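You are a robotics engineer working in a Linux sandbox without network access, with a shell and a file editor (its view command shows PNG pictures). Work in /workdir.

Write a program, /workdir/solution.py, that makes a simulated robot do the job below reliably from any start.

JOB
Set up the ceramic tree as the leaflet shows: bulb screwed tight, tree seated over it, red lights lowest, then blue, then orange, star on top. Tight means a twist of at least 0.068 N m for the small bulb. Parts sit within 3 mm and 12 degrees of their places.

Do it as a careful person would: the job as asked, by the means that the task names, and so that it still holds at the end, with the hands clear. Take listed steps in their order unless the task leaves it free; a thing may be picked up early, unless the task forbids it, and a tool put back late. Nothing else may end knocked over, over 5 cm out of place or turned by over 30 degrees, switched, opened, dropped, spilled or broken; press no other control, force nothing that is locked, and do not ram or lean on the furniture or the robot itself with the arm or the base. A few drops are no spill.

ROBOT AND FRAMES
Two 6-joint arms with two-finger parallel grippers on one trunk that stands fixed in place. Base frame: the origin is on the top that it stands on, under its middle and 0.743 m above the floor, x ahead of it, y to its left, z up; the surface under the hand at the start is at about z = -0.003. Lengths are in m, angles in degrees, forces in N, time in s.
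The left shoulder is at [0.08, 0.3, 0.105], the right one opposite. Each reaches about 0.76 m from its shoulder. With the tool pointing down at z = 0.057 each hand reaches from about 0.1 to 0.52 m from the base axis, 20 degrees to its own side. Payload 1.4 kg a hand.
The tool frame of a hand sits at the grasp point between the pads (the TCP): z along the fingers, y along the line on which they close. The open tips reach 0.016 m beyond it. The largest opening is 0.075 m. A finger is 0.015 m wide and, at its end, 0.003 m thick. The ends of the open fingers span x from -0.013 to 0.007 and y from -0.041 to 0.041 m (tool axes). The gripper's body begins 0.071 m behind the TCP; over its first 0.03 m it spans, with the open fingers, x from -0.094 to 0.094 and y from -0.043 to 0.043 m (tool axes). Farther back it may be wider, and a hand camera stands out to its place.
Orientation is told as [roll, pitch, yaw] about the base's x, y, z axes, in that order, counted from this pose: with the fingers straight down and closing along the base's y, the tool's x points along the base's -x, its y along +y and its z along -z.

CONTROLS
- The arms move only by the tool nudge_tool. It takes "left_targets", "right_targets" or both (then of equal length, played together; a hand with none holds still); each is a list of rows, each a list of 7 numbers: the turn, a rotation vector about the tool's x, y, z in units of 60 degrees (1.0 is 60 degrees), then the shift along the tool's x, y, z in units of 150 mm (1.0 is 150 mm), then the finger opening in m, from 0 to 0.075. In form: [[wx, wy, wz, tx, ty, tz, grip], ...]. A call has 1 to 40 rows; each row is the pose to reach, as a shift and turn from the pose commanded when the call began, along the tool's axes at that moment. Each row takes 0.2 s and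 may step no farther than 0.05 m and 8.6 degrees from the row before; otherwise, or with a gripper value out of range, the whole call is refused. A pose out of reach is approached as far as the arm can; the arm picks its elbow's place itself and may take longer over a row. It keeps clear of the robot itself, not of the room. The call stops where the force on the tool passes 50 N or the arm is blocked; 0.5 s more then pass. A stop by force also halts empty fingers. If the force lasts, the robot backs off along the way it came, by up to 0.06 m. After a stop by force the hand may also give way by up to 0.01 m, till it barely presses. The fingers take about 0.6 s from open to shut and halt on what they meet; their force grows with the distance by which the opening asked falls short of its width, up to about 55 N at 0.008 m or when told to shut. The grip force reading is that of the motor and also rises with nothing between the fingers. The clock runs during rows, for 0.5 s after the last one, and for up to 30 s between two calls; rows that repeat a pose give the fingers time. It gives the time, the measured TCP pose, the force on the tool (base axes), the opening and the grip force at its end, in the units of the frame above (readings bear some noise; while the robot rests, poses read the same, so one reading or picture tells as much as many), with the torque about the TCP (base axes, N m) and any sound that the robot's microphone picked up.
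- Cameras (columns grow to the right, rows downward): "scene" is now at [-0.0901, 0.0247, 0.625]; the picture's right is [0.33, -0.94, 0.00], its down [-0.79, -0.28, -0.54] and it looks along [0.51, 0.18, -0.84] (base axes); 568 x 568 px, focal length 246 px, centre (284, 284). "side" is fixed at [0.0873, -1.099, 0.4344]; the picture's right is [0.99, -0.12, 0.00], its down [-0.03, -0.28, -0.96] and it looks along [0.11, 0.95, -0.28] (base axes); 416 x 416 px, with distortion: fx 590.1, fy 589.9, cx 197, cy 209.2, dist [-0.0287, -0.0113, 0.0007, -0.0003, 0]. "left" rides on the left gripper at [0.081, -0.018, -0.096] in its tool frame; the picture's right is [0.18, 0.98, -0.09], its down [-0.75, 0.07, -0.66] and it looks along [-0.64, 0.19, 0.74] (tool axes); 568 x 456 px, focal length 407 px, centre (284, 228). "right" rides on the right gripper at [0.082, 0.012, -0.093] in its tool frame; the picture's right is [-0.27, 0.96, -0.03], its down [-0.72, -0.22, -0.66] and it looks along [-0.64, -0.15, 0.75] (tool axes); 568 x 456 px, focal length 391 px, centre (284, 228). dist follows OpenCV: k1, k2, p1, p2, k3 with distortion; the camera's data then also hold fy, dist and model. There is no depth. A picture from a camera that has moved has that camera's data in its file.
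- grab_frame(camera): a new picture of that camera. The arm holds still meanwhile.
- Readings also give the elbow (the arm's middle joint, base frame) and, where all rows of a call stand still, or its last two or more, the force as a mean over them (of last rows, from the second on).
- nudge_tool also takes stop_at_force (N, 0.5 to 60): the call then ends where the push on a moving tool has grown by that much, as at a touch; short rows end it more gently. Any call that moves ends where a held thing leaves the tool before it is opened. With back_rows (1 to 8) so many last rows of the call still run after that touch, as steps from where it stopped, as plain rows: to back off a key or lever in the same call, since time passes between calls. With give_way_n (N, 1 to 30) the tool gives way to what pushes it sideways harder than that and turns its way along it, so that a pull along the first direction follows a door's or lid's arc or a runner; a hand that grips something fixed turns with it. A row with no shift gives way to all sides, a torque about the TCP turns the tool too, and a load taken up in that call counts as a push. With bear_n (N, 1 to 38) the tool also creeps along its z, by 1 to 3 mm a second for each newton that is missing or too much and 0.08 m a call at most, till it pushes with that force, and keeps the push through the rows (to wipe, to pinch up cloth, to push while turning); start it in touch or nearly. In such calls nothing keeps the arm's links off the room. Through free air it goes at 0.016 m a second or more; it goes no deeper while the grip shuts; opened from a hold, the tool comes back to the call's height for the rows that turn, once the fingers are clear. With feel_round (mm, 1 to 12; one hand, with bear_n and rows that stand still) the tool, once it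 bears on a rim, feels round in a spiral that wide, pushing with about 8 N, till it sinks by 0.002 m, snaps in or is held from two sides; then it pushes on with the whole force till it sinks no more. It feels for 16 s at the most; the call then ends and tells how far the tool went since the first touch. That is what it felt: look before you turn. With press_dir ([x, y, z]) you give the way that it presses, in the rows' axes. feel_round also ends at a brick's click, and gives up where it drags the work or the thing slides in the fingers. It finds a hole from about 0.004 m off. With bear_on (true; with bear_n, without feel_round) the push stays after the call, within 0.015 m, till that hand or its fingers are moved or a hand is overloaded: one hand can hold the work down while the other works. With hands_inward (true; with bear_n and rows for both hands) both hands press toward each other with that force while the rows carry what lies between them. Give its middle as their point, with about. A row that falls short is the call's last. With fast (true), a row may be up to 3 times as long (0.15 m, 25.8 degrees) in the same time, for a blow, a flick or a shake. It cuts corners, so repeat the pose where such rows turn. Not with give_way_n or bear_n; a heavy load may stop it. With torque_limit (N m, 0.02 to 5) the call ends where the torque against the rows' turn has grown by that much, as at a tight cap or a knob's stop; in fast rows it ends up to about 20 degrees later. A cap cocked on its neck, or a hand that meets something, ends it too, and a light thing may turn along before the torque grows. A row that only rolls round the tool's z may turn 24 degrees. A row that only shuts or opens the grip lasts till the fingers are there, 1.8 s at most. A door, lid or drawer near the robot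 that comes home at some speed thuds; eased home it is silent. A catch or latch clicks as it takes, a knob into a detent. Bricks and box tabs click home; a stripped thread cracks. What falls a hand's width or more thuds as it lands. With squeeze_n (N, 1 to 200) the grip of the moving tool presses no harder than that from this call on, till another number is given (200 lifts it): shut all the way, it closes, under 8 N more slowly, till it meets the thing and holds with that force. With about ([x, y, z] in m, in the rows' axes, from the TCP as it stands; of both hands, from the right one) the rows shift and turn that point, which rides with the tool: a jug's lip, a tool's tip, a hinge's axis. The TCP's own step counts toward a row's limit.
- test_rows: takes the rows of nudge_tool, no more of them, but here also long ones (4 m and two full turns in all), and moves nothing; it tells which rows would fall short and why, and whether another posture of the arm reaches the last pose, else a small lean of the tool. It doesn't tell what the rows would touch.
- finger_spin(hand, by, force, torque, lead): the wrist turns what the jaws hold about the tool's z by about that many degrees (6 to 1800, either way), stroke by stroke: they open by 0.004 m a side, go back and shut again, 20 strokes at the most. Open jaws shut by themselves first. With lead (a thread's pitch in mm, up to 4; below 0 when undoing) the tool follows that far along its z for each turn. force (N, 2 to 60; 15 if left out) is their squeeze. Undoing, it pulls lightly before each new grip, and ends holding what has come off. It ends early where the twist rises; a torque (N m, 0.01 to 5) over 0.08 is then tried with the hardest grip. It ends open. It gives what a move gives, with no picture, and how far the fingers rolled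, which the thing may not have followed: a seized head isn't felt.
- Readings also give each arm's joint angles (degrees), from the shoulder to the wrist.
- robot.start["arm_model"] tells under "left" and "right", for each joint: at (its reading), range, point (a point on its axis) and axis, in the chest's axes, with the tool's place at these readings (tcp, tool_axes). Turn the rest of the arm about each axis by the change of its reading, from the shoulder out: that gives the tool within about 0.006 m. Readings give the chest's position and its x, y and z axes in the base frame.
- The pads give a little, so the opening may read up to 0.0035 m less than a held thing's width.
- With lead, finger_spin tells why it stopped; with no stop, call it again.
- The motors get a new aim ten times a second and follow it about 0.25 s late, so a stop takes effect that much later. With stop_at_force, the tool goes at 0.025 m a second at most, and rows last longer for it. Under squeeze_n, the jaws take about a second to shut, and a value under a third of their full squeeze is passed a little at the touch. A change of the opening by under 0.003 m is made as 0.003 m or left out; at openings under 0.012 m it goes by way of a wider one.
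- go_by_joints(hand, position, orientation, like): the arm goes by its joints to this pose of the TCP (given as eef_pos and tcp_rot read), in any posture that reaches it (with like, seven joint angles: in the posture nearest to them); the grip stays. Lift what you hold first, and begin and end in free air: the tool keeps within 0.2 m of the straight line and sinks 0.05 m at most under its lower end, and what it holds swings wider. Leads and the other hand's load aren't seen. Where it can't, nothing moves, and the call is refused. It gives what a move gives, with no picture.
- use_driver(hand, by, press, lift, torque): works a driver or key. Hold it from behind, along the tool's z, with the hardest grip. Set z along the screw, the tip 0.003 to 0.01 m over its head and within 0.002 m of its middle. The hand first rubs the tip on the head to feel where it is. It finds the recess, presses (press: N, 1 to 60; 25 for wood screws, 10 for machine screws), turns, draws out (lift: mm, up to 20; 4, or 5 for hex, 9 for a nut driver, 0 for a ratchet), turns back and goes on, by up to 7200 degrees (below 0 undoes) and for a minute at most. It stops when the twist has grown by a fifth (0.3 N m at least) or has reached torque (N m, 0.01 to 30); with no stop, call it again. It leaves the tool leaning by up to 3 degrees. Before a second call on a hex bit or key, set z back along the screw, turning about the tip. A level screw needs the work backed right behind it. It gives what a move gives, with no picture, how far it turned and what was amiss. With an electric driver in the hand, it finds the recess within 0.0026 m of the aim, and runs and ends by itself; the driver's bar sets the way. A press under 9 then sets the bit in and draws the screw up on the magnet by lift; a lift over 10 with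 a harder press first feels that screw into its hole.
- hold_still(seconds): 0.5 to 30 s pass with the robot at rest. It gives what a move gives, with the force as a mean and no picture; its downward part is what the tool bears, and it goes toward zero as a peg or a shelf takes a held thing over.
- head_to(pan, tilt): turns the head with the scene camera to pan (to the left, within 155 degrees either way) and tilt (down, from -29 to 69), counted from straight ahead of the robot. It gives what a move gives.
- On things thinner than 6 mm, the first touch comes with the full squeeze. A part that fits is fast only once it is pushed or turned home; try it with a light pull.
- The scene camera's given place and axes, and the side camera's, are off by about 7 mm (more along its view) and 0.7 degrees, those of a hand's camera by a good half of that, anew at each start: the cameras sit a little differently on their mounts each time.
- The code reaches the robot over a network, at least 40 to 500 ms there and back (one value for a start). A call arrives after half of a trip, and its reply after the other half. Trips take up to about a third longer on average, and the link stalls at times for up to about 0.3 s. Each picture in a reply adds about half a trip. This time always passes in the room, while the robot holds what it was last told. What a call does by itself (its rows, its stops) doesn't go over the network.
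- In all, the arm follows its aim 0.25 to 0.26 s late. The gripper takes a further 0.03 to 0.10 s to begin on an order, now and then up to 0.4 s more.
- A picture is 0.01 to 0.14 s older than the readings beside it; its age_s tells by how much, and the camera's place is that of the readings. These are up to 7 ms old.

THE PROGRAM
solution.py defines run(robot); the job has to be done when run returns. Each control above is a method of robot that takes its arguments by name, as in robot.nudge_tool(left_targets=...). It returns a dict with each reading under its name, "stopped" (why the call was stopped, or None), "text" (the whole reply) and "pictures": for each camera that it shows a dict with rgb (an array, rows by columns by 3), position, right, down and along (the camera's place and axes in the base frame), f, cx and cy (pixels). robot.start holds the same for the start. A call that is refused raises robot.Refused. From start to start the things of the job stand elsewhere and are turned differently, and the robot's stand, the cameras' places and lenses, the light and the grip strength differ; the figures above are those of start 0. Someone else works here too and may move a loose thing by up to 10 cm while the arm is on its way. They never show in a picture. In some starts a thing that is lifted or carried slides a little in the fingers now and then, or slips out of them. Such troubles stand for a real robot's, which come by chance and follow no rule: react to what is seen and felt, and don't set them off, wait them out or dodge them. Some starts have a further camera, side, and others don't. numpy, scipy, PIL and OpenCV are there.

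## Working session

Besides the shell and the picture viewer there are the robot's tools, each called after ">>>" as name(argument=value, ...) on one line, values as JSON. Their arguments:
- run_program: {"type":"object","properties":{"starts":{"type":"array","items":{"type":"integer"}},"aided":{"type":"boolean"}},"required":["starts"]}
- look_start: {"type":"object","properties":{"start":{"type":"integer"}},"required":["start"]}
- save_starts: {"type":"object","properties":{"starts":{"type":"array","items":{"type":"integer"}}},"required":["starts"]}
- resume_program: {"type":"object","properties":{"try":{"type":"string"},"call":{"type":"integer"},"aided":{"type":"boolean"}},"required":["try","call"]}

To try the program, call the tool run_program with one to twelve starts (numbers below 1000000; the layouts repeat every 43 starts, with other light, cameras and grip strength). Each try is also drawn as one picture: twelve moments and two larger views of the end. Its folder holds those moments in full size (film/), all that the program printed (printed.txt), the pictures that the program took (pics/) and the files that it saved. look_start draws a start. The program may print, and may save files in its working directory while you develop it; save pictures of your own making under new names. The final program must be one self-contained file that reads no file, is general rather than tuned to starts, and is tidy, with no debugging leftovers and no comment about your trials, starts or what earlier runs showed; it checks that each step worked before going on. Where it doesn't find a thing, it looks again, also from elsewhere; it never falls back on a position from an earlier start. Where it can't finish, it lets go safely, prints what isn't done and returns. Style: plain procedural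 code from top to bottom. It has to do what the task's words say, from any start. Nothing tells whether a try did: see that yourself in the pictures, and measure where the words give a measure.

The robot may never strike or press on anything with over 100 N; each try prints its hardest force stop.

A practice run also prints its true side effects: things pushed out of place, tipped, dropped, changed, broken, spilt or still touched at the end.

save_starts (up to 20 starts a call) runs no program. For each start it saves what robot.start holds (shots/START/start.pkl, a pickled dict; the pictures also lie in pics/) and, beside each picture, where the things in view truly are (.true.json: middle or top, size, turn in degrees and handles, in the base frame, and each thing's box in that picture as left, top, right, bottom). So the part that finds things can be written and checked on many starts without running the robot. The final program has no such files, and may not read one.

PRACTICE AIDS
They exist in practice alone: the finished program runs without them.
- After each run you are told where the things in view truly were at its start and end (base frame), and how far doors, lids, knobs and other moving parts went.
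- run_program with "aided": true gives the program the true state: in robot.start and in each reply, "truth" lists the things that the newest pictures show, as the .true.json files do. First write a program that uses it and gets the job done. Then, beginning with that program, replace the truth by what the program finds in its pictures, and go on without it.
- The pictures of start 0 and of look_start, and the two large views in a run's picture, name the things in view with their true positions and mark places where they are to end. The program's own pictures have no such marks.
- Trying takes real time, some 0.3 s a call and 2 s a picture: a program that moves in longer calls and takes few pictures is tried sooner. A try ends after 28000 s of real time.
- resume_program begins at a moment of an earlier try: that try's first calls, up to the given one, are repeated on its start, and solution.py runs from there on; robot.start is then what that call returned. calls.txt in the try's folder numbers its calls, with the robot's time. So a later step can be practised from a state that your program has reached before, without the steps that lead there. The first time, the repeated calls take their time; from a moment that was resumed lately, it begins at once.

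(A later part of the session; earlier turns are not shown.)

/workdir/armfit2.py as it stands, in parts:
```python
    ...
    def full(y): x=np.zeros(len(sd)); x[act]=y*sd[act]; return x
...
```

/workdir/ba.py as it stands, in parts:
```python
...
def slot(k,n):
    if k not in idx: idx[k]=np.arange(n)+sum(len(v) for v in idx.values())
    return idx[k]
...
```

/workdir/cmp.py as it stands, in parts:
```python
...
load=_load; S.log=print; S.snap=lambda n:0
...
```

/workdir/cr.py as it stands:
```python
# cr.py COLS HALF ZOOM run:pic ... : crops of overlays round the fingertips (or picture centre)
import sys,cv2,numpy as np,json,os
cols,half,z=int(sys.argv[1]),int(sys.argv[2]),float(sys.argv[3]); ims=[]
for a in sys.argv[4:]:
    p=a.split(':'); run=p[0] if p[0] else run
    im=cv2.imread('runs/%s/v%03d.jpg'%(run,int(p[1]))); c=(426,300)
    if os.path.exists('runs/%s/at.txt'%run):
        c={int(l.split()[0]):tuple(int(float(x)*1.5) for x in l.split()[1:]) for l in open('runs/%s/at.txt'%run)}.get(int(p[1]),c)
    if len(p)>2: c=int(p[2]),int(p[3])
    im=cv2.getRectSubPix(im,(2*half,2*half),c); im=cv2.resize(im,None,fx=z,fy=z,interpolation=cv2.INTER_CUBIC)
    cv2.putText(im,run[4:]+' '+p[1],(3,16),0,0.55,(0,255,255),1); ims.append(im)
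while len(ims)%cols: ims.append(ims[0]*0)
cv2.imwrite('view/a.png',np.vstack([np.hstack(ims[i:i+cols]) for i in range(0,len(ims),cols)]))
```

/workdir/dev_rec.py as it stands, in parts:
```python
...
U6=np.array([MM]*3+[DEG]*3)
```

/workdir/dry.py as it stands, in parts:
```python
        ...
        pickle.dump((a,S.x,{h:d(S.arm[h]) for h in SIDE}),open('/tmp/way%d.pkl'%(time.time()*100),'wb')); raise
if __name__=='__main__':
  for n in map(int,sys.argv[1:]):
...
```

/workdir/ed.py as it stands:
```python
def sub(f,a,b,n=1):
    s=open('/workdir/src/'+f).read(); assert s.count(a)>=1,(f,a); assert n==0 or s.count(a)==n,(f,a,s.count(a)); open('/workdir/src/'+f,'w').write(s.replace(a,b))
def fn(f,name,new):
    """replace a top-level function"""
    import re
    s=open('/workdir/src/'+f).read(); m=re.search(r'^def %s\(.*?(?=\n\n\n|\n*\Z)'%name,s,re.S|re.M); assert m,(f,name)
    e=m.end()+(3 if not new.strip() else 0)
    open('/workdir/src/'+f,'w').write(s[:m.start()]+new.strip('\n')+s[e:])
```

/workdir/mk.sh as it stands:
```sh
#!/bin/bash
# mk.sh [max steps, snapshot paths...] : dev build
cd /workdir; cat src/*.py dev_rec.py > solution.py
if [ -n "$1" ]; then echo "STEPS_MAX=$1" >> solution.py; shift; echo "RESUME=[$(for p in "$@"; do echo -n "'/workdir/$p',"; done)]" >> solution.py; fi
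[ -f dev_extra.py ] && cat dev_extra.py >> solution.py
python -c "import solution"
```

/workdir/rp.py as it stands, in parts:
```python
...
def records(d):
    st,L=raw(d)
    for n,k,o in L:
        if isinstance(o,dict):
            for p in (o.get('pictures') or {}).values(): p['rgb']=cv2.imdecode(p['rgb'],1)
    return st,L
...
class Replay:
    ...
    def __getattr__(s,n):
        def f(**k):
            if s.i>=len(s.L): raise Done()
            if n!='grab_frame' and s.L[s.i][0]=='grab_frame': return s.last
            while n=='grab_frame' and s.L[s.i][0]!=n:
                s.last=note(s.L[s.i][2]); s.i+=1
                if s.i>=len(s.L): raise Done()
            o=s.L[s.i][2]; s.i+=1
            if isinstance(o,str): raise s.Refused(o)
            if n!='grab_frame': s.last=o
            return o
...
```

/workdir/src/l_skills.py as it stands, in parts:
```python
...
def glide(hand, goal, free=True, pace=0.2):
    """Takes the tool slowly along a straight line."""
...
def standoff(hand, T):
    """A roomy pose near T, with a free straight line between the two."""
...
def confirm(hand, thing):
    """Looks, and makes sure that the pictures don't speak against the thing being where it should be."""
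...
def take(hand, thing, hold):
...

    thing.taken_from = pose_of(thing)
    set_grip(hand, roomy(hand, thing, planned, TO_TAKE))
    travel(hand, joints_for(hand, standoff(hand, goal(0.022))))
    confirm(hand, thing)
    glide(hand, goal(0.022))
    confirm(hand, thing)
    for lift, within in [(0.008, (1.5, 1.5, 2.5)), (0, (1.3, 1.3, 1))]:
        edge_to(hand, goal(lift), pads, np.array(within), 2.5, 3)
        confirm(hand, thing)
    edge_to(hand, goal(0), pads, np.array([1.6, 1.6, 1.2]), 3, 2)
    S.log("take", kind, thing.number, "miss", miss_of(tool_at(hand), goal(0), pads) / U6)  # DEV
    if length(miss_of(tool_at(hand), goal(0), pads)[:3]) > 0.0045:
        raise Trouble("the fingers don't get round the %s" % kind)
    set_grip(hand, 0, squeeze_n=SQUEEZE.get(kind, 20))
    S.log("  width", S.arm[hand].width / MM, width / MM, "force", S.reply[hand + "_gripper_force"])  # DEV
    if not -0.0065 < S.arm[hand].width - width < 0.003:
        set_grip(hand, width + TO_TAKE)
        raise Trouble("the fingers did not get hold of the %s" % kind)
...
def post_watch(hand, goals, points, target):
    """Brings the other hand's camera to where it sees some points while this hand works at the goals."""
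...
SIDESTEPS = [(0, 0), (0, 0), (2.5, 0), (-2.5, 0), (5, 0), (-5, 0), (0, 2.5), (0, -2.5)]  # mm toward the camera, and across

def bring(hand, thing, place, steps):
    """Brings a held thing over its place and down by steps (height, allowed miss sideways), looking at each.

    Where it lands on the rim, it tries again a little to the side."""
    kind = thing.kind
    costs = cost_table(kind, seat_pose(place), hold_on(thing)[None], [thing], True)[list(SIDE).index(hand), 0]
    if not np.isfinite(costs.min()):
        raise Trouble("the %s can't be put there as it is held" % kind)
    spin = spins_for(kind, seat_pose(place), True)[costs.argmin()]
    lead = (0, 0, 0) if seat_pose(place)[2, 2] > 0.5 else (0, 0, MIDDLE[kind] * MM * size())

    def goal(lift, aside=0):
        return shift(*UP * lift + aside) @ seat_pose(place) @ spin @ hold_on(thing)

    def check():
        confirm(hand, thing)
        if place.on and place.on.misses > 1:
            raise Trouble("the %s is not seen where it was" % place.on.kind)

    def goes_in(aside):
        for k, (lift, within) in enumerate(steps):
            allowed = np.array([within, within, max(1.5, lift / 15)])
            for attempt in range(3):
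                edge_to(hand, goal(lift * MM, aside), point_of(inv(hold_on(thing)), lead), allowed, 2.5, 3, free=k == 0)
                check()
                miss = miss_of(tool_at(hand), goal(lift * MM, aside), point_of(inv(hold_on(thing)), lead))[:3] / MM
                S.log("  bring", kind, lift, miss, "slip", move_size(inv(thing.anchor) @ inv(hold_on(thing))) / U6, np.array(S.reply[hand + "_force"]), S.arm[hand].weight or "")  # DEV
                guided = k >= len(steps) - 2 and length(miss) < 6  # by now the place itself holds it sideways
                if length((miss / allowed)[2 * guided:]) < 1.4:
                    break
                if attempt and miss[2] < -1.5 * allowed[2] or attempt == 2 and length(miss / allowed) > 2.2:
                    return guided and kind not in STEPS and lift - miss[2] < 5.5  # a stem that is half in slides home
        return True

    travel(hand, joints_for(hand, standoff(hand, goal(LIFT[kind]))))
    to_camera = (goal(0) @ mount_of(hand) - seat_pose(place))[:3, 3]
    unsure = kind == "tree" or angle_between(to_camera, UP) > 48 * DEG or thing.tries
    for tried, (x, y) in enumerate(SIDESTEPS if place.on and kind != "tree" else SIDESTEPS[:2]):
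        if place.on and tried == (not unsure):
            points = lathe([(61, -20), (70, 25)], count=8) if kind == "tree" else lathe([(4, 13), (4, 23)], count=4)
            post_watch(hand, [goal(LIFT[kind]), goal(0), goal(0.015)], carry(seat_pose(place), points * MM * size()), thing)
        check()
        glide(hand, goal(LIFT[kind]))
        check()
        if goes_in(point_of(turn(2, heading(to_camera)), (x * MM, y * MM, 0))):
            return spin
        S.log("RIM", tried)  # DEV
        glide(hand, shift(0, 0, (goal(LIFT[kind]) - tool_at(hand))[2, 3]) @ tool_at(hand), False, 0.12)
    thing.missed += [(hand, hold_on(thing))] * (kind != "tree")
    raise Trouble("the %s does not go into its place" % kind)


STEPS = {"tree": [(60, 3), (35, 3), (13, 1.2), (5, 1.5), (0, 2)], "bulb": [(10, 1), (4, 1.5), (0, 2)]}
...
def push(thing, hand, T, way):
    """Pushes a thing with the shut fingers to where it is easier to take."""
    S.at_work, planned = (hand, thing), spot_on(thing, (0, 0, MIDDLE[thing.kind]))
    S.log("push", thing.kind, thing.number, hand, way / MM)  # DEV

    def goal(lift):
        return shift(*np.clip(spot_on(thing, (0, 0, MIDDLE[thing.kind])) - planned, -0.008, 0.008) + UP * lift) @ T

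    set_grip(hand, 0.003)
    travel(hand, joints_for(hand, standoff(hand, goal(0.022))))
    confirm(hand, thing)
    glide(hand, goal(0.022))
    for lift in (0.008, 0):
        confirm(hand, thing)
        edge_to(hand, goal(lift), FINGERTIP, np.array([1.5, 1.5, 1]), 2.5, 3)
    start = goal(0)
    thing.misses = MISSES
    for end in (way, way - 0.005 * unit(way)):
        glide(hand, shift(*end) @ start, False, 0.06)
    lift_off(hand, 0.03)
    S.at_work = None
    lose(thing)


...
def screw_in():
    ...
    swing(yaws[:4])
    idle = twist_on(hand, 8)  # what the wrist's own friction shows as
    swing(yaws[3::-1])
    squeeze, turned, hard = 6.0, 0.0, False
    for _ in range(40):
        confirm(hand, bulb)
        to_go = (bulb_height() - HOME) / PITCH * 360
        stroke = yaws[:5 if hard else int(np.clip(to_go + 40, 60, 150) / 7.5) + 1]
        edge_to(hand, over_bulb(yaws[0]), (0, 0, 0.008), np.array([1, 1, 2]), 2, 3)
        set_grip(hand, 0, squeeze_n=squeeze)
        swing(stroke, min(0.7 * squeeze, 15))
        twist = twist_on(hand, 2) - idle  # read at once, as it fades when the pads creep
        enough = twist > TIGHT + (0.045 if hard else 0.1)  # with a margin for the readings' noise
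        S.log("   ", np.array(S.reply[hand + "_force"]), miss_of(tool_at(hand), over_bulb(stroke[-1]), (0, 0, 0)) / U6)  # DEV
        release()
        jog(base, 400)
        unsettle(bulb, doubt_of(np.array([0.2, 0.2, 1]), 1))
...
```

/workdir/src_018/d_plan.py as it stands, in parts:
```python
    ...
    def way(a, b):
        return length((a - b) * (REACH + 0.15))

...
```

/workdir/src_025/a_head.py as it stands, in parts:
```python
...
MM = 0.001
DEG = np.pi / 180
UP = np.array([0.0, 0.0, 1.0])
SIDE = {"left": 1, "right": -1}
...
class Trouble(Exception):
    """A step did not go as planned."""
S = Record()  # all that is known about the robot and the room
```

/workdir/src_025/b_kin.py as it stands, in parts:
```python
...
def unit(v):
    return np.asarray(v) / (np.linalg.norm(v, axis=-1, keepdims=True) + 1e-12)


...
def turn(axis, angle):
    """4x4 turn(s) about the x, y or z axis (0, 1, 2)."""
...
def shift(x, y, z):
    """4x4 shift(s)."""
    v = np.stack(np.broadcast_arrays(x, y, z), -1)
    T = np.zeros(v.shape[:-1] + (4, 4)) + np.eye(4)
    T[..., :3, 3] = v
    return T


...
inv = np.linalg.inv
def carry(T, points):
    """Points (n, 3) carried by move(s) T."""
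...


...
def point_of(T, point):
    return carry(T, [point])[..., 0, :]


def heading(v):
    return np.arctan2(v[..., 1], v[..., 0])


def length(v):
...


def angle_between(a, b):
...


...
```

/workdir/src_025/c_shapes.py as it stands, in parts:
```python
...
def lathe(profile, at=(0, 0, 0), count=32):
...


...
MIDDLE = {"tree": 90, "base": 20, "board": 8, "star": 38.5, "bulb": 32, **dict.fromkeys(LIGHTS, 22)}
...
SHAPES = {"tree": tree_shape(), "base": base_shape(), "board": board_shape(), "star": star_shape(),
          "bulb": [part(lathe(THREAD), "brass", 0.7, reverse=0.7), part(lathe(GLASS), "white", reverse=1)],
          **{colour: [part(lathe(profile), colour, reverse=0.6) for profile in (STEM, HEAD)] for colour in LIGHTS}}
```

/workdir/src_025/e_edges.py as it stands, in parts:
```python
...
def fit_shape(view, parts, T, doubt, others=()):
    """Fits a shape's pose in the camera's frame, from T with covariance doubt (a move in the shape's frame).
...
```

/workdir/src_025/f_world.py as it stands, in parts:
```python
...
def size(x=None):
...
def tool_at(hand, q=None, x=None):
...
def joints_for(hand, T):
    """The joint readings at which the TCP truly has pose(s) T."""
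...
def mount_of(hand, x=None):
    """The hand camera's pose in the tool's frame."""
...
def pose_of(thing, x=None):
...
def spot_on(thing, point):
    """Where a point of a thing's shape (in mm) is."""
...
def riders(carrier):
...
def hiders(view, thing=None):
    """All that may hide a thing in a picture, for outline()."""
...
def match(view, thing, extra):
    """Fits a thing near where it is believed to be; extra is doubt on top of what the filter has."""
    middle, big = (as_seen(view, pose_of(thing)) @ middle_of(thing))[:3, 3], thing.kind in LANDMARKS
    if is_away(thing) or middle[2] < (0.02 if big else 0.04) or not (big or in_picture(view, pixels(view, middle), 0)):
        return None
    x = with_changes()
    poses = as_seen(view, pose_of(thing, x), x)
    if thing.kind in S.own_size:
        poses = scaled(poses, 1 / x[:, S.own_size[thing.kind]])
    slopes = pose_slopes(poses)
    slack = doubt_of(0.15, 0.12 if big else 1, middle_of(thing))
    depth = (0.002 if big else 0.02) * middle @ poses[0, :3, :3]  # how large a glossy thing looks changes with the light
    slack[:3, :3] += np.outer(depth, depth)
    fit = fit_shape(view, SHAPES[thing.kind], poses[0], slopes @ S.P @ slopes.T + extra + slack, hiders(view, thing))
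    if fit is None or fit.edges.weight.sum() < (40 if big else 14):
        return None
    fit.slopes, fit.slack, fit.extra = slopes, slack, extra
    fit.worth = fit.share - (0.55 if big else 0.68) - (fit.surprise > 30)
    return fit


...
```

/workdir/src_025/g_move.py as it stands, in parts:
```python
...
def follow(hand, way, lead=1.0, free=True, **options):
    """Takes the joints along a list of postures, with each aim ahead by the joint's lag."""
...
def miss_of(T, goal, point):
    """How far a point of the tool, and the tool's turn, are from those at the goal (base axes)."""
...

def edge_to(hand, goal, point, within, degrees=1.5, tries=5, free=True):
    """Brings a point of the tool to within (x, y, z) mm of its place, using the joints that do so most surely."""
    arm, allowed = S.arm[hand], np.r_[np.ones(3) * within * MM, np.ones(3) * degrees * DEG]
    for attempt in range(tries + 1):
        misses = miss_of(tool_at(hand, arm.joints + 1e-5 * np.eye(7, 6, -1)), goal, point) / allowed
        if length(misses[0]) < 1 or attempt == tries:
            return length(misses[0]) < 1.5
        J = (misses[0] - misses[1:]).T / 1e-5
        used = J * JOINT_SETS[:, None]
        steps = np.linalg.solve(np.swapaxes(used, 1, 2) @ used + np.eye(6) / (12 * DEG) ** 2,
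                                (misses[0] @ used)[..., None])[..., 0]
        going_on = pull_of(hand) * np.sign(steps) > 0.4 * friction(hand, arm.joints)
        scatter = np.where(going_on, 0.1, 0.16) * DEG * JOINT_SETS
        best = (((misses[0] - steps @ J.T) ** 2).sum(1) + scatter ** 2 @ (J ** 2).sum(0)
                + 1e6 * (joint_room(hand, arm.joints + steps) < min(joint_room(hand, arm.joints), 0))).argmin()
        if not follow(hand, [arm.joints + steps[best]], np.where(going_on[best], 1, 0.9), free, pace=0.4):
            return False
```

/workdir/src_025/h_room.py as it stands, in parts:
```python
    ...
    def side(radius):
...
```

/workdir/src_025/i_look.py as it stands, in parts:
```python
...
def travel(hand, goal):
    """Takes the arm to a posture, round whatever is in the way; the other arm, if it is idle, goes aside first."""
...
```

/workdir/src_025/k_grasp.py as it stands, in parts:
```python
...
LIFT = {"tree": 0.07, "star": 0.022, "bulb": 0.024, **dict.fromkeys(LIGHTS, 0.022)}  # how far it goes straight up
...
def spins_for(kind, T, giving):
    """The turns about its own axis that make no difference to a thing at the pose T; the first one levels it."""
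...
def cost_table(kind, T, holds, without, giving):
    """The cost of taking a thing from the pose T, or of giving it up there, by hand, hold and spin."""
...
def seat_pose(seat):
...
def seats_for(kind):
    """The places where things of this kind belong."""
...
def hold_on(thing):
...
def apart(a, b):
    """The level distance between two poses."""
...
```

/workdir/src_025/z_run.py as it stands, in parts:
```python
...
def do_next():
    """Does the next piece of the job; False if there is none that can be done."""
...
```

View /workdir/view/a.png

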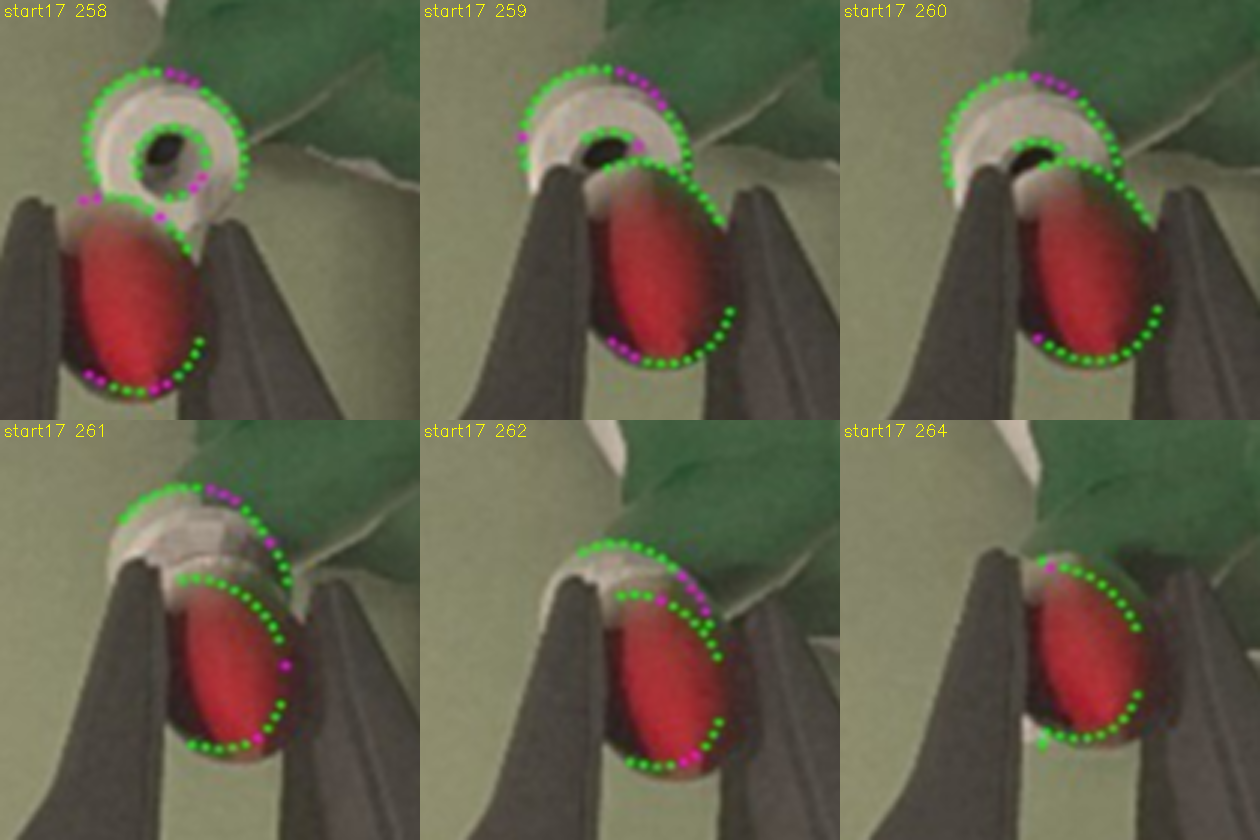

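```bash
cd /workdir && sed -n 135,210p src/i_look.py
```

```text
    q = q[joint_room(hand, q) > 6 * DEG][:600]
    if len(q):
        q = q[clearance(hand, q, all_solids(hand), arm.opening, load_of(hand), far=gap) >= gap]
    if not len(q):
        return None, 0.0
    tools = tool_at(hand, q)
    eyes = (tools @ mount_of(hand))[:, None, :3, 3]
    worth = in_sight(hand, tools, points, arm.opening, screens(hand, target)) * wanted
    for eye, shown in earlier:
        worth *= np.where(shown, np.minimum(1.3 * np.sin(angle_between(eyes - points, eye - points)), 1), 1)
    worth = (worth * np.minimum(1.4 * distances[0] / length(eyes - points), 1) ** 2).mean(1)
    worth /= 1 + 0.4 * length((q - arm.joints) * REACH)
    return q[worth.argmax()], worth.max()


def wobble(thing):
    """How far a thing may have moved since it was last seen, without anything being amiss."""
    if thing.on in SIDE:
        pads = hold_on(thing) @ shift(0, 0, 0.009)
        return doubt_of(np.array([0.1, 0.01, 0.1]), np.array([0.05, 0.3, 0.05]), scaled(pads, 1 / size()))
    if thing.kind in LANDMARKS:
        return doubt_of(np.array([0.08, 0.08, 0.005]), np.array([0.003, 0.003, 0.1]))
    return doubt_of(0.1, np.array([0.35, 0.35, 1 if thing.kind == "star" else 0.35]), middle_of(thing))


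def look(hand, target=None):
    """Takes a picture with a hand's camera and brings up to date all that it shows."""
    arm = S.arm[hand]
    view = arm.view = take_picture(hand)

    def order(thing):
        return thing.kind not in LANDMARKS, angle_between(as_seen(view, pose_of(thing))[:3, 3], (0, -0.2, 1))

    def track_all(things, amounts):
        return {thing: track(view, thing, [amount * wobble(thing) for amount in amounts(thing)]) for thing in things}

    unsure = [thing for thing in S.things if not thing.sure]
    things = [thing for thing in sorted(S.things, key=order) if thing not in unsure and thing.on not in unsure]
    view.shown = track_all(things, lambda thing: (1, 300, 2500)[:2 + (thing is target or thing.kind in LANDMARKS)])
    around = [thing for thing in things if thing.on != hand and view.shown[thing] is not None]
    if len(around) > 1 and not any(view.shown[thing] for thing in around):  # the camera itself may be elsewhere
        before = S.x.copy(), S.P.copy()
        S.P[arm.drift, arm.drift] += DEG ** 2
        again = track_all(around, lambda thing: [1])
        S.log("relocate", list(again.values()))  # DEV
        if list(again.values()).count(True) > 1:
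            view.shown.update(again)
        else:
            S.x, S.P = before
    for thing in things:
        unclear = thing.fit is None or thing.fit.worth > -0.17 or any(view.shown.get(each) for each in riders(thing))
        if view.shown[thing] is False and unclear:
            view.shown[thing] = None
        thing.misses = 0 if view.shown[thing] else thing.misses + (view.shown[thing] is False)
    return view


def go_and_look(points, distances, earlier, target=None, hands=SIDE, **options):
    """Moves the empty hand that sees the points best and looks; adds the view to the list of earlier ones."""
    for attempts_left in (2, 1, 0):
        offers = {hand: vantage(hand, points, distances, earlier, target, **options) for hand in hands if not riders(hand)}
        hand = max(offers, key=lambda name: offers[name][1])
        try:
            if offers[hand][1] <= 0:
                raise Trouble("no place to look from")
            travel(hand, offers[hand][0])
            break
        except Trouble:
            if not attempts_left:
                raise
            distances = distances[0], 1.25 * distances[1]
    shown = in_sight(hand, tool_at(hand)[None], points, S.arm[hand].opening, screens(hand, target))[0]
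    earlier.append((camera_at(hand)[:3, 3], shown))
    return look(hand, target)
```

```bash
cd /workdir && cat > t20.py <<'E'
# replay one step from a snapshot: t20.py RUN CALL
from rp import *
import sys, cmp
G=do_next.__globals__
def replay(d,call,show=True):
    load(f'runs/{d}/snap_{call:04d}.pkl'); R=S.robot=Replay(d,call); S.reply=R.last=[o for n,k,o in R.L[:call] if isinstance(o,dict) and 'left_force' in o][-1]
    npic=lambda:sum(n=='grab_frame' or isinstance(o,dict) and bool(o.get('pictures')) for n,k,o in R.L[:R.i])
    S.log=lambda *a: print('     ',*[np.round(x,1) if isinstance(x,np.ndarray) else x for x in a])
    def lk(hand,target=None):
        v=_look(hand,target)
        if target is not None and target.on in SIDE and show:
            f=target.fit
            print(npic(),hand,v.shown[target],'in tool',(point_of(inv(tool_at(target.on)),spot_on(target,(0,0,21)))/MM).round(1),'tip',(point_of(inv(tool_at(target.on)),spot_on(target,(0,0,0)))/MM).round(1),
                  f and 'worth %.2f n %.0f extra %.1f'%(f.worth,f.edges.weight.sum(),np.sqrt(np.trace(f.extra[:3,:3]))/MM),'sd',(np.sqrt(S.P.diagonal()[target.slot[:3]])/MM).round(1))
        return v
    G['look']=lk
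    try: do_next()
    except Trouble as e: print('TROUBLE',e)
_look=G['look']
if __name__=='__main__': replay(sys.argv[1],int(sys.argv[2]))
E
./mk.sh; python t20.py 025_start14 336; grep SNAP runs/025_start17/log.txt | awk '$1>1390 && $1<1430'; python t20.py 025_start11 316
```

```text
      move red 51 left ('red', 2) cost 0.6821395627220539 lean 10
      take red 51 miss [ 0.3  0.  -0.9  0.2 -0.2 -0.1]
        width 12.5 12.959696276758677 force 20.2
109 left True in tool [ 0.6  0.  14.2] tip [-3.1  0.  35.8] worth 0.32 n 27 extra 0.2 sd [0.5 0.5 0.7]
110 left True in tool [-2.8 -0.3 18.1] tip [-7.  -0.9 39.6] worth 0.28 n 24 extra 9.9 sd [0.8 1.  2.2]
111 left True in tool [-2.9 -0.3 18.4] tip [-6.9 -1.1 40. ] worth 0.24 n 24 extra 0.2 sd [0.6 0.9 2.1]
112 left True in tool [-3.  -0.3 18.5] tip [-6.8 -1.2 40.1] worth 0.19 n 24 extra 0.2 sd [0.5 0.8 2. ]
        bring red 15 [-0.3 -0.   1.2] slip [ 2.5  0.9 -4.7 -1.3 -0.6  0.4] [-0.9  0.4  0.8] 
113 left True in tool [-3.1 -0.3 18.7] tip [-7.1 -1.2 40.2] worth 0.18 n 21 extra 0.2 sd [0.5 0.8 1.9]
        bring red 8 [ 0.6 -0.4  0.7] slip [ 2.7  1.  -4.9 -1.4 -0.8  0.6] [-0.2 -1.   2.5] 
114 left True in tool [-3.3 -0.3 18.8] tip [-7.2 -1.3 40.3] worth 0.22 n 21 extra 0.2 sd [0.5 0.8 1.9]
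        bring red 1.5 [ 0.5 -0.4 -4. ] slip [ 2.8  1.  -5.1 -1.4 -0.9  0.8] [ 0.2 -2.3  5.4] 
115 left True in tool [-3.4 -0.3 18.9] tip [-7.4 -1.3 40.4] worth 0.18 n 21 extra 0.2 sd [0.5 0.7 1.9]
TROUBLE the tree is not seen where it was
1413 2163s p252 SNAP next
      move red 28 left ('red', 0) cost 0.9197907668070098 lean 10
      take red 28 miss [ 0.3 -0.1 -0.3  0.3  0.1 -0.2]
        width 11.299999999999999 11.978158995814882 force 19.6
86 left True in tool [ 0.5  0.1 13.1] tip [-2.3  0.1 33.2] worth 0.21 n 28 extra 0.2 sd [0.8 0.3 1.2]
87 left True in tool [ 0.4  0.  13.1] tip [-2.6  0.1 33.1] worth 0.32 n 28 extra 0.2 sd [0.7 0.3 1.1]
88 left True in tool [ 0.4  0.  13. ] tip [-2.7  0.  33.1] worth 0.21 n 28 extra 0.2 sd [0.6 0.3 1.1]
89 left True in tool [ 0.4  0.  13. ] tip [-2.7 -0.  33. ] worth 0.32 n 27 extra 0.2 sd [0.6 0.3 1. ]
        bring red 15 [-0.   0.1 -1.2] slip [ 1.1 -0.9  0.4 -1.7 -2.   0.9] [-0.6  0.2  1.3] 
90 left True in tool [ 0.5  0.  13. ] tip [-2.7 -0.  33. ] worth 0.15 n 24 extra 0.2 sd [0.6 0.2 1. ]
        bring red 8 [ 3.   1.  -2.1] slip [ 1.1 -0.9  0.5 -1.8 -2.1  1. ] [-0.7  0.1  3.7] 
91 left True in tool [ 0.5  0.  13. ] tip [-2.6 -0.1 33. ] worth 0.27 n 22 extra 0.2 sd [0.6 0.2 1. ]
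        bring red 1.5 [ 1.8  1.8 -4.2] slip [ 1.  -0.9  0.5 -1.8 -2.   0.9] [1.7 0.  5.7] 
92 left True in tool [ 0.6  0.  12.9] tip [-2.6 -0.1 32.9] worth 0.18 n 22 extra 0.2 sd [0.6 0.2 1. ]
TROUBLE the tree is not seen where it was
```

```bash
cd /workdir && python cr.py 3 70 3 025_start14:109 :110 :113 025_start11:89 :90 :91; python t20.py 025_start17 1413; cat > t21.py <<'E'
from t20 import *
_f=G['follow']
def fo(hand,way,*a,**k):
    q0=S.arm[hand].joints; r=_f(hand,way,*a,**k)
    for t in riders(hand):
        s=min(seats_for(t.kind),key=lambda s:apart(seat_pose(s),pose_of(t)))
        print('   asked',((way[-1]-q0)/DEG).round(2),'went',((S.arm[hand].joints-q0)/DEG).round(2),'tip',((pose_of(t)-seat_pose(s))[:3,3]/MM).round(1),S.reply[hand+'_force'])
    return r
G['follow']=fo
replay(sys.argv[1],int(sys.argv[2]))
E
python t21.py 025_start11 316
```

```text
      move red 50 left ('red', 2) cost 1.7573084524967673 lean 20
      pull [-1.1 -0.   0.6  1.  -0.5  0.3]
      take red 50 miss [ 0.1  0.3 -0.8  0.2  0.5 -0.1]
        width 12.200000000000001 12.517633133096053 force 21.0
257 left True in tool [ 0.2 -0.1 13.8] tip [-7.1  0.1 33.7] worth 0.13 n 21 extra 0.2 sd [0.5 0.5 0.7]
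258 left None in tool [ 0.2 -0.1 13.8] tip [-7.1  0.1 33.7] worth -0.01 n 21 extra 0.2 sd [0.5 0.5 0.7]
259 left True in tool [ 0.2 -0.1 13.7] tip [-7.1 -0.  33.6] worth 0.19 n 23 extra 0.2 sd [0.4 0.5 0.7]
260 left True in tool [ 0.2 -0.1 13.8] tip [-7.1 -0.  33.7] worth 0.27 n 22 extra 0.2 sd [0.4 0.4 0.7]
        bring red 15 [-0.4  0.8 -0.8] slip [-0.7  0.2 -0.1  0.4  0.8  0.2] [ 0.1 -0.3  1. ] 
261 left True in tool [-5.  -0.4 19.4] tip [-14.2  -0.4  38.5] worth 0.22 n 20 extra 9.8 sd [0.8 0.9 2.8]
        bring red 8 [4.3 1.6 6.6] slip [-4.6 -3.  -7.  -3.4  4.6  0.4] [-0.3  0.5  1.1] 
262 left True in tool [-5.2 -0.4 19.8] tip [-14.2  -0.3  39. ] worth 0.16 n 19 extra 0.2 sd [0.6 0.8 2.2]
        bring red 8 [ 0.3 -0.3  0.7] slip [-4.4 -3.  -7.4 -3.2  4.2  0.4] [0.1 0.  0.7] 
263 left True in tool [-5.3 -0.4 20. ] tip [-14.3  -0.3  39.2] worth 0.27 n 19 extra 0.2 sd [0.6 0.8 2.1]
        bring red 1.5 [-1.8 -0.8 -2.3] slip [-4.4 -3.  -7.7 -3.1  4.   0.6] [-0.5  1.5  2.1] 
264 left True in tool [-5.4 -0.4 20.2] tip [-14.3  -0.2  39.4] worth 0.26 n 18 extra 0.2 sd [0.5 0.8 2.1]
        bring red 1.5 [-3.6 -1.7 -2.2] slip [-4.3 -3.  -7.9 -3.1  3.9  0.8] [-0.3 -0.2  3.9] 
265 left True in tool [-5.5 -0.3 20.3] tip [-14.3  -0.2  39.6] worth 0.21 n 19 extra 0.2 sd [0.5 0.7 2. ]
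        bring red 1.5 [-3.7 -1.8 -2.1] slip [-4.3 -3.  -8.1 -3.   3.7  1. ] [-0.6 -0.3  3.2] 
TROUBLE the red is not seen where it was
      move red 28 left ('red', 0) cost 0.9197907668070098 lean 10
      take red 28 miss [ 0.3 -0.1 -0.3  0.3  0.1 -0.2]
        width 11.299999999999999 11.978158995814882 force 19.6
   asked [ 0.04 -0.78 -3.71  4.53 -0.    0.04] went [ 0.2  -1.05 -2.6   3.96  0.01  0.08] tip [ -93.8 -224.7  -13.8] [-0.4, 0.2, -0.7]
   asked [ 0.03 -0.36 -3.03  3.42 -0.    0.03] went [ 0.1  -0.41 -2.8   3.49 -0.01  0.11] tip [ -94.5 -223.5    1.8] [-0.6, 0.0, -1.3]
86 left True in tool [ 0.5  0.1 13.1] tip [-2.3  0.1 33.2] worth 0.21 n 28 extra 0.2 sd [0.8 0.3 1.2]
   asked [ 59.52 -25.66  27.88  -1.24  -3.     9.12] went [ 59.68 -25.35  27.58  -1.15  -2.98   9.38] tip [15.8 -0.2 44. ] [3.0, -0.7, 0.6]
87 left True in tool [ 0.4  0.  13.1] tip [-2.6  0.1 33.1] worth 0.32 n 28 extra 0.2 sd [0.7 0.3 1.1]
   asked [-0.04 -2.34  8.09 -5.53  0.43 -0.05] went [-0.23 -2.3   8.06 -5.65  0.19 -0.57] tip [ 1.   0.6 21.5] [2.7, -0.1, 0.9]
88 left True in tool [ 0.4  0.  13. ] tip [-2.7  0.  33.1] worth 0.21 n 28 extra 0.2 sd [0.6 0.3 1.1]
   asked [0.   1.55 0.   0.   0.31 0.  ] went [ 0.09  1.35  0.07 -0.07  0.41  0.07] tip [-0.1 -0.1 16.2] [-0.6, 0.2, 1.3]
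89 left True in tool [ 0.4  0.  13. ] tip [-2.7 -0.  33. ] worth 0.32 n 27 extra 0.2 sd [0.6 0.3 1. ]
        bring red 15 [-0.   0.1 -1.2] slip [ 1.1 -0.9  0.4 -1.7 -2.   0.9] [-0.6  0.2  1.3] 
   asked [ 0.    0.    1.8  -2.26  0.    0.49] went [-0.04 -0.04  1.55 -1.33  0.37  0.4 ] tip [-2.7 -1.2 10.3] [1.8, -0.1, 4.7]
   asked [ 0.24  0.36  0.   -0.72  0.    0.73] went [ 0.14  0.07  0.03 -0.03  0.16  0.71] tip [-3.2 -1.2 10. ] [0.2, 0.0, 3.4]
   asked [ 0.    0.19  0.   -0.76 -0.44  0.  ] went [-0.   -0.01 -0.01 -0.01 -0.09 -0.  ] tip [-3. -1. 10.] [-0.7, 0.1, 3.7]
90 left True in tool [ 0.5  0.  13. ] tip [-2.7 -0.  33. ] worth 0.15 n 24 extra 0.2 sd [0.6 0.2 1. ]
        bring red 8 [ 3.   1.  -2.1] slip [ 1.1 -0.9  0.5 -1.8 -2.1  1. ] [-0.7  0.1  3.7] 
   asked [ 0.    0.    1.66 -2.71 -0.43 -0.31] went [-0.06 -0.09  0.96 -1.53  0.06 -0.4 ] tip [-1.4 -1.6  5.8] [2.5, -0.1, 8.8]
   asked [ 0.    0.77  0.   -0.49 -0.51  0.  ] went [-0.02  0.02  0.    0.07  0.03 -0.01] tip [-1.7 -1.7  5.7] [2.0, 0.2, 8.1]
   asked [ 0.    0.74  0.   -0.55 -0.56  0.  ] went [-0.   -0.    0.01  0.01  0.    0.  ] tip [-1.8 -1.7  5.7] [1.7, 0.0, 5.7]
91 left True in tool [ 0.5  0.  13. ] tip [-2.6 -0.1 33. ] worth 0.27 n 22 extra 0.2 sd [0.6 0.2 1. ]
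        bring red 1.5 [ 1.8  1.8 -4.2] slip [ 1.  -0.9  0.5 -1.8 -2.   0.9] [1.7 0.  5.7] 
   asked [ 0.    0.73  0.   -0.57 -0.59  0.  ] went [ 0.11 -0.01 -0.01  0.   -0.    0.  ] tip [-1.7 -1.5  5.8] [0.9, 0.5, 6.1]
   asked [ 0.    0.77  0.   -0.56 -0.51  0.  ] went [-0.08 -0.   -0.    0.   -0.01  0.01] tip [-1.7 -1.6  5.8] [0.6, 0.6, 5.3]
   asked [ 0.    0.77  0.   -0.56 -0.52  0.  ] went [ 0.04 -0.01  0.01  0.01  0.01  0.01] tip [-1.8 -1.4  5.8] [-0.9, 0.1, 4.3]
92 left True in tool [ 0.6  0.  12.9] tip [-2.6 -0.1 32.9] worth 0.18 n 22 extra 0.2 sd [0.6 0.2 1. ]
TROUBLE the tree is not seen where it was
```

View /workdir/view/a.png

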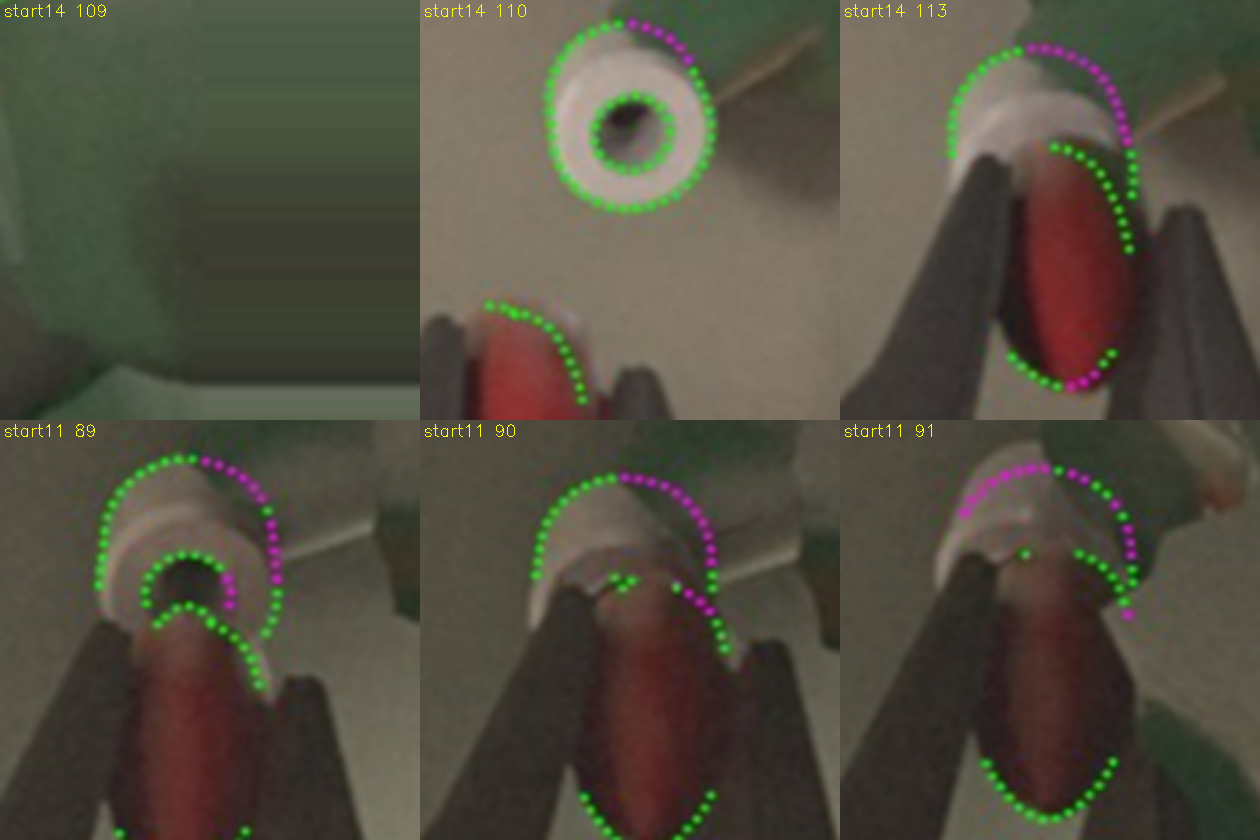

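```bash
cd /workdir && python - <<'E'
from ed import *
sub('f_world.py','''    fit = fit_shape(view, SHAPES[thing.kind], poses[0], slopes @ S.P @ slopes.T + extra + slack, hiders(view, thing))
''','''    across = np.eye(6) - np.pad(np.outer(unit(depth), unit(depth)), (0, 3)) * (thing.on in SIDE)
    doubt = slopes @ S.P @ slopes.T + across @ extra @ across + slack
    fit = fit_shape(view, SHAPES[thing.kind], poses[0], doubt, hiders(view, thing))
''')
sub('g_move.py','''def edge_to(hand, goal, point, within, degrees=1.5, tries=5, free=True):
    """Brings a point of the tool to within (x, y, z) mm of its place, using the joints that do so most surely."""
    arm, allowed = S.arm[hand], np.r_[np.ones(3) * within * MM, np.ones(3) * degrees * DEG]
    for attempt in range(tries + 1):
        misses = miss_of(tool_at(hand, arm.joints + 1e-5 * np.eye(7, 6, -1)), goal, point) / allowed
        if length(misses[0]) < 1 or attempt == tries:
            return length(misses[0]) < 1.5
''','''def pressure(hand):
    return S.reply[hand + "_force"][2]


def edge_to(hand, goal, point, within, degrees, tries, force=np.inf):
    """Brings a point of the tool to within (x, y, z) mm of its place, using the joints that do so most surely.

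    With a force it expects a touch: it goes slowly, and gives up when it presses down harder than that."""
    arm, allowed, free = S.arm[hand], np.r_[np.multiply(within, MM), np.full(3, degrees * DEG)], force == np.inf
    for attempt in range(tries):
        misses = miss_of(tool_at(hand, arm.joints + 1e-5 * np.eye(7, 6, -1)), goal, point) / allowed
        if length(misses[0]) < 1 or attempt and pressure(hand) > force:
            break
''')
sub('g_move.py','''        if not follow(hand, [arm.joints + steps[best]], np.where(going_on[best], 1, 0.9), free, pace=0.4):
            return False
''','''        lead = np.where(going_on[best], 1, 0.9)
        if not follow(hand, [arm.joints + steps[best]], lead, free, pace=0.4 if free else 0.07):
            break
''')
fn('l_skills.py','bring','''def bring(hand, thing, place, steps):
    """Brings a held thing over its place and down by steps (height, allowed miss sideways), looking at each.

    Where it lands on the rim, it tries again a little to the side."""
    kind = thing.kind
    costs = cost_table(kind, seat_pose(place), hold_on(thing)[None], [thing], True)[list(SIDE).index(hand), 0]
    if not np.isfinite(costs.min()):
        raise Trouble("the %s can't be put there as it is held" % kind)
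    spin = spins_for(kind, seat_pose(place), True)[costs.argmin()]
    lead = (0, 0, 0) if seat_pose(place)[2, 2] > 0.5 else (0, 0, MIDDLE[kind] * MM * size())
    unwatched = place.on is not None

    def goal(lift, aside=0):
        return shift(*UP * lift + aside) @ seat_pose(place) @ spin @ hold_on(thing)

    def check():
        confirm(hand, thing)
        if place.on and place.on.misses > 1:
            raise Trouble("the %s is not seen where it was" % place.on.kind)

    def has_slid():
        return length(S.x[thing.slot[:3]]) > 0.003

    def goes_in(aside):
        force = np.inf
        for k, (lift, within) in enumerate(steps):
            allowed = np.array([within, within, max(1.5, lift / 15)])
            for attempt in range(3):
                edge_to(hand, goal(lift * MM, aside), point_of(inv(hold_on(thing)), lead), allowed, 2.5, 3, force)
                check()
                miss = miss_of(tool_at(hand), goal(lift * MM, aside), point_of(inv(hold_on(thing)), lead))[:3] / MM
                S.log("  bring", kind, lift, miss, "slip", S.x[thing.slot] / U6, np.array(S.reply[hand + "_force"]), S.arm[hand].weight or "")  # DEV
                presses = pressure(hand) > force
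                guided = k >= len(steps) - 2 and length(miss[:2]) < (2.5 if presses else 5)  # the place holds it sideways
                if length((miss / allowed)[2 * guided:]) < 1.4:
                    break
                if (attempt or presses) and miss[2] < -1.4 * allowed[2] or attempt == 2 and length(miss / allowed) > 2.2:
                    return guided and kind not in STEPS and lift - miss[2] < 5.5  # a stem that is half in slides home
            force = min(force, max(pressure(hand) + 2, 3.4))
        return True

    travel(hand, joints_for(hand, standoff(hand, goal(LIFT[kind]))))
    to_camera = (goal(0) @ mount_of(hand) - seat_pose(place))[:3, 3]
    unsure = kind == "tree" or angle_between(to_camera, UP) > 48 * DEG or thing.tries
    for tried, (x, y) in enumerate(SIDESTEPS if place.on and kind != "tree" else SIDESTEPS[:2]):
        check()
        glide(hand, goal(LIFT[kind]))
        check()
        if unwatched and (unsure or tried or has_slid()):
            points = lathe([(61, -20), (70, 25)], count=8) if kind == "tree" else lathe([(4, 13), (4, 23)], count=4)
            post_watch(hand, [goal(0), goal(0.015)], carry(seat_pose(place), points * MM * size()), thing)
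            unwatched = False
        if goes_in(point_of(turn(2, heading(to_camera)), (x * MM, y * MM, 0))):
            return spin
        S.log("RIM", tried)  # DEV
        glide(hand, shift(0, 0, (goal(LIFT[kind]) - tool_at(hand))[2, 3]) @ tool_at(hand), False, 0.12)
    thing.missed += [(hand, hold_on(thing))] * (kind != "tree")
    raise Trouble("the %s does not go into its place" % kind)
''')
import re
s=open('src/l_skills.py').read()
s=s.replace('np.array(within), 2.5','within, 2.5').replace('np.array([1.6, 1.6, 1.2])','(1.6, 1.6, 1.2)').replace('np.array([1.5, 1.5, 1])','(1.5, 1.5, 1)').replace('np.array([1, 1, 2])','(1, 1, 2)')
open('src/l_skills.py','w').write(s)
E
grep -n "edge_to" src/*.py; ./mk.sh; python t20.py 025_start14 336;  python t20.py 025_start17 1413 | head -12
```

```text
src/g_move.py:116:def edge_to(hand, goal, point, within, degrees, tries, force=np.inf):
src/l_skills.py:80:        edge_to(hand, goal(lift), pads, within, 2.5, 3)
src/l_skills.py:82:    edge_to(hand, goal(0), pads, (1.6, 1.6, 1.2), 3, 2)
src/l_skills.py:189:                edge_to(hand, goal(lift * MM, aside), point_of(inv(hold_on(thing)), lead), allowed, 2.5, 3, force)
src/l_skills.py:282:        edge_to(hand, goal(lift), FINGERTIP, (1.5, 1.5, 1), 2.5, 3)
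src/l_skills.py:372:        edge_to(hand, over_bulb(yaws[0]), (0, 0, 0.008), (1, 1, 2), 2, 3)
      move red 51 left ('red', 2) cost 0.6821395627220539 lean 10
      take red 51 miss [ 0.3  0.  -0.9  0.2 -0.2 -0.1]
        width 12.5 12.959696276758677 force 20.2
109 left True in tool [ 0.6  0.  14.2] tip [-3.1  0.  35.9] worth 0.32 n 27 extra 0.2 sd [0.5 0.5 0.7]
110 left True in tool [ 0.5 -0.  14.2] tip [-3.2 -0.  35.8] worth 0.06 n 27 extra 0.2 sd [0.5 0.4 0.7]
111 left True in tool [ 0.6 -0.  14.2] tip [-3.  -0.  35.9] worth 0.17 n 27 extra 0.2 sd [0.4 0.4 0.7]
112 left True in tool [ 0.7 -0.  14.2] tip [-2.9  0.  35.8] worth 0.15 n 29 extra 0.2 sd [0.4 0.4 0.7]
        bring red 15 [-1.4 -3.  -3.8] slip [-0.7  0.2  0.1  0.2  1.4  0.3] [-0.9  0.4  0.8] 
113 left True in tool [ 0.7 -0.  14.2] tip [-2.8  0.  35.8] worth 0.20 n 25 extra 0.2 sd [0.4 0.3 0.7]
        bring red 15 [-0.6 -3.6  2.5] slip [-0.8  0.2  0.2  0.2  1.6  0.3] [-0.2 -1.   2.5] 
114 left True in tool [ 0.7 -0.  14.2] tip [-2.8  0.1 35.8] worth 0.15 n 24 extra 0.2 sd [0.3 0.3 0.7]
        bring red 15 [-0.8 -3.9  4.1] slip [-0.9  0.2  0.2  0.2  1.6  0.4] [ 0.2 -2.3  5.4] 
      RIM 0
115 left True in tool [ 0.7 -0.  14.2] tip [-2.8  0.1 35.8] worth 0.23 n 22 extra 0.2 sd [0.3 0.3 0.7]
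TROUBLE the tree is not seen where it was
      move red 50 left ('red', 2) cost 1.7573084524967673 lean 20
      pull [-1.1 -0.   0.6  1.  -0.5  0.3]
      take red 50 miss [ 0.1  0.3 -0.8  0.2  0.5 -0.1]
        width 12.200000000000001 12.517633133096053 force 21.0
257 left True in tool [ 0.2 -0.1 13.8] tip [-7.1  0.1 33.6] worth 0.13 n 21 extra 0.2 sd [0.5 0.5 0.7]
258 left None in tool [ 0.2 -0.1 13.8] tip [-7.1  0.1 33.7] worth -0.01 n 21 extra 0.2 sd [0.5 0.5 0.7]
259 left True in tool [ 0.2 -0.1 13.7] tip [-7.1 -0.  33.6] worth 0.19 n 23 extra 0.2 sd [0.4 0.5 0.7]
260 left True in tool [ 0.2 -0.1 13.8] tip [-7.1 -0.  33.7] worth 0.18 n 22 extra 0.2 sd [0.4 0.4 0.7]
        bring red 15 [-0.4  0.8 -0.8] slip [-0.7  0.2 -0.1  0.3  0.9  0.2] [ 0.1 -0.3  1. ] 
261 left True in tool [-3.9 -0.4 19.2] tip [-13.   -0.2  38.3] worth 0.14 n 22 extra 9.8 sd [1.1 1.  2.7]
        bring red 8 [3.3 1.4 6. ] slip [-3.7 -2.4 -6.4 -3.7  4.1  0.6] [-0.3  0.5  1.1] 
262 left True in tool [-3.9 -0.7 18.9] tip [-12.6  -0.4  38.2] worth 0.19 n 23 extra 0.2 sd [0.7 0.9 2.1]Traceback (most recent call last):
  File "/workdir/t20.py", line 20, in <module>
    if __name__=='__main__': replay(sys.argv[1],int(sys.argv[2]))
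                             ~~~~~~^^^^^^^^^^^^^^^^^^^^^^^^^^^^^^
  File "/workdir/t20.py", line 17, in replay
    try: do_next()
         ~~~~~~~^^
  File "/workdir/src/z_run.py", line 177, in do_next
    get_on_with(move_for_tree() if kind == "tree" else next_move(loose, seats))
    ~~~~~~~~~~~^^^^^^^^^^^^^^^^^^^^^^^^^^^^^^^^^^^^^^^^^^^^^^^^^^^^^^^^^^^^^^^^
  File "/workdir/src/z_run.py", line 162, in get_on_with
    carry_out(move)
    ~~~~~~~~~^^^^^^
  File "/workdir/src/l_skills.py", line 299, in carry_out
    put(hand, thing, move.to)
    ~~~^^^^^^^^^^^^^^^^^^^^^^
  File "/workdir/src/l_skills.py", line 228, in put
    spin = bring(hand, thing, place, steps)
  File "/workdir/src/l_skills.py", line 211, in bring
    post_watch(hand, [goal(0), goal(0.015)], carry(seat_pose(place), points * MM * size()), thing)
    ~~~~~~~~~~^^^^^^^^^^^^^^^^^^^^^^^^^^^^^^^^^^^^^^^^^^^^^^^^^^^^^^^^^^^^^^^^^^^^^^^^^^^^^^^^^^^^
  File "/workdir/src/l_skills.py", line 149, in post_watch
    go_and_look(points, (0.16, 0.38), [own_view], target, steep=(10, 50), gap=0.018)
    ~~~~~~~~~~~^^^^^^^^^^^^^^^^^^^^^^^^^^^^^^^^^^^^^^^^^^^^^^^^^^^^^^^^^^^^^^^^^^^^^
  File "/workdir/src/i_look.py", line 208, in go_and_look
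    return look(hand, target)
  File "/workdir/t20.py", line 10, in lk
    v=_look(hand,target)
  File "/workdir/src/i_look.py", line 163, in look
    view = arm.view = take_picture(hand)
                      ~~~~~~~~~~~~^^^^^^
  File "/workdir/src/f_world.py", line 261, in take_picture
    picture = S.robot.grab_frame(camera=camera)["pictures"][camera]
              ~~~~~~~~~~~~~~~~~~~~~~~~~~~~~~~~~~~~~~~~~~~~~^^^^^^^^
KeyError: 'right'
```

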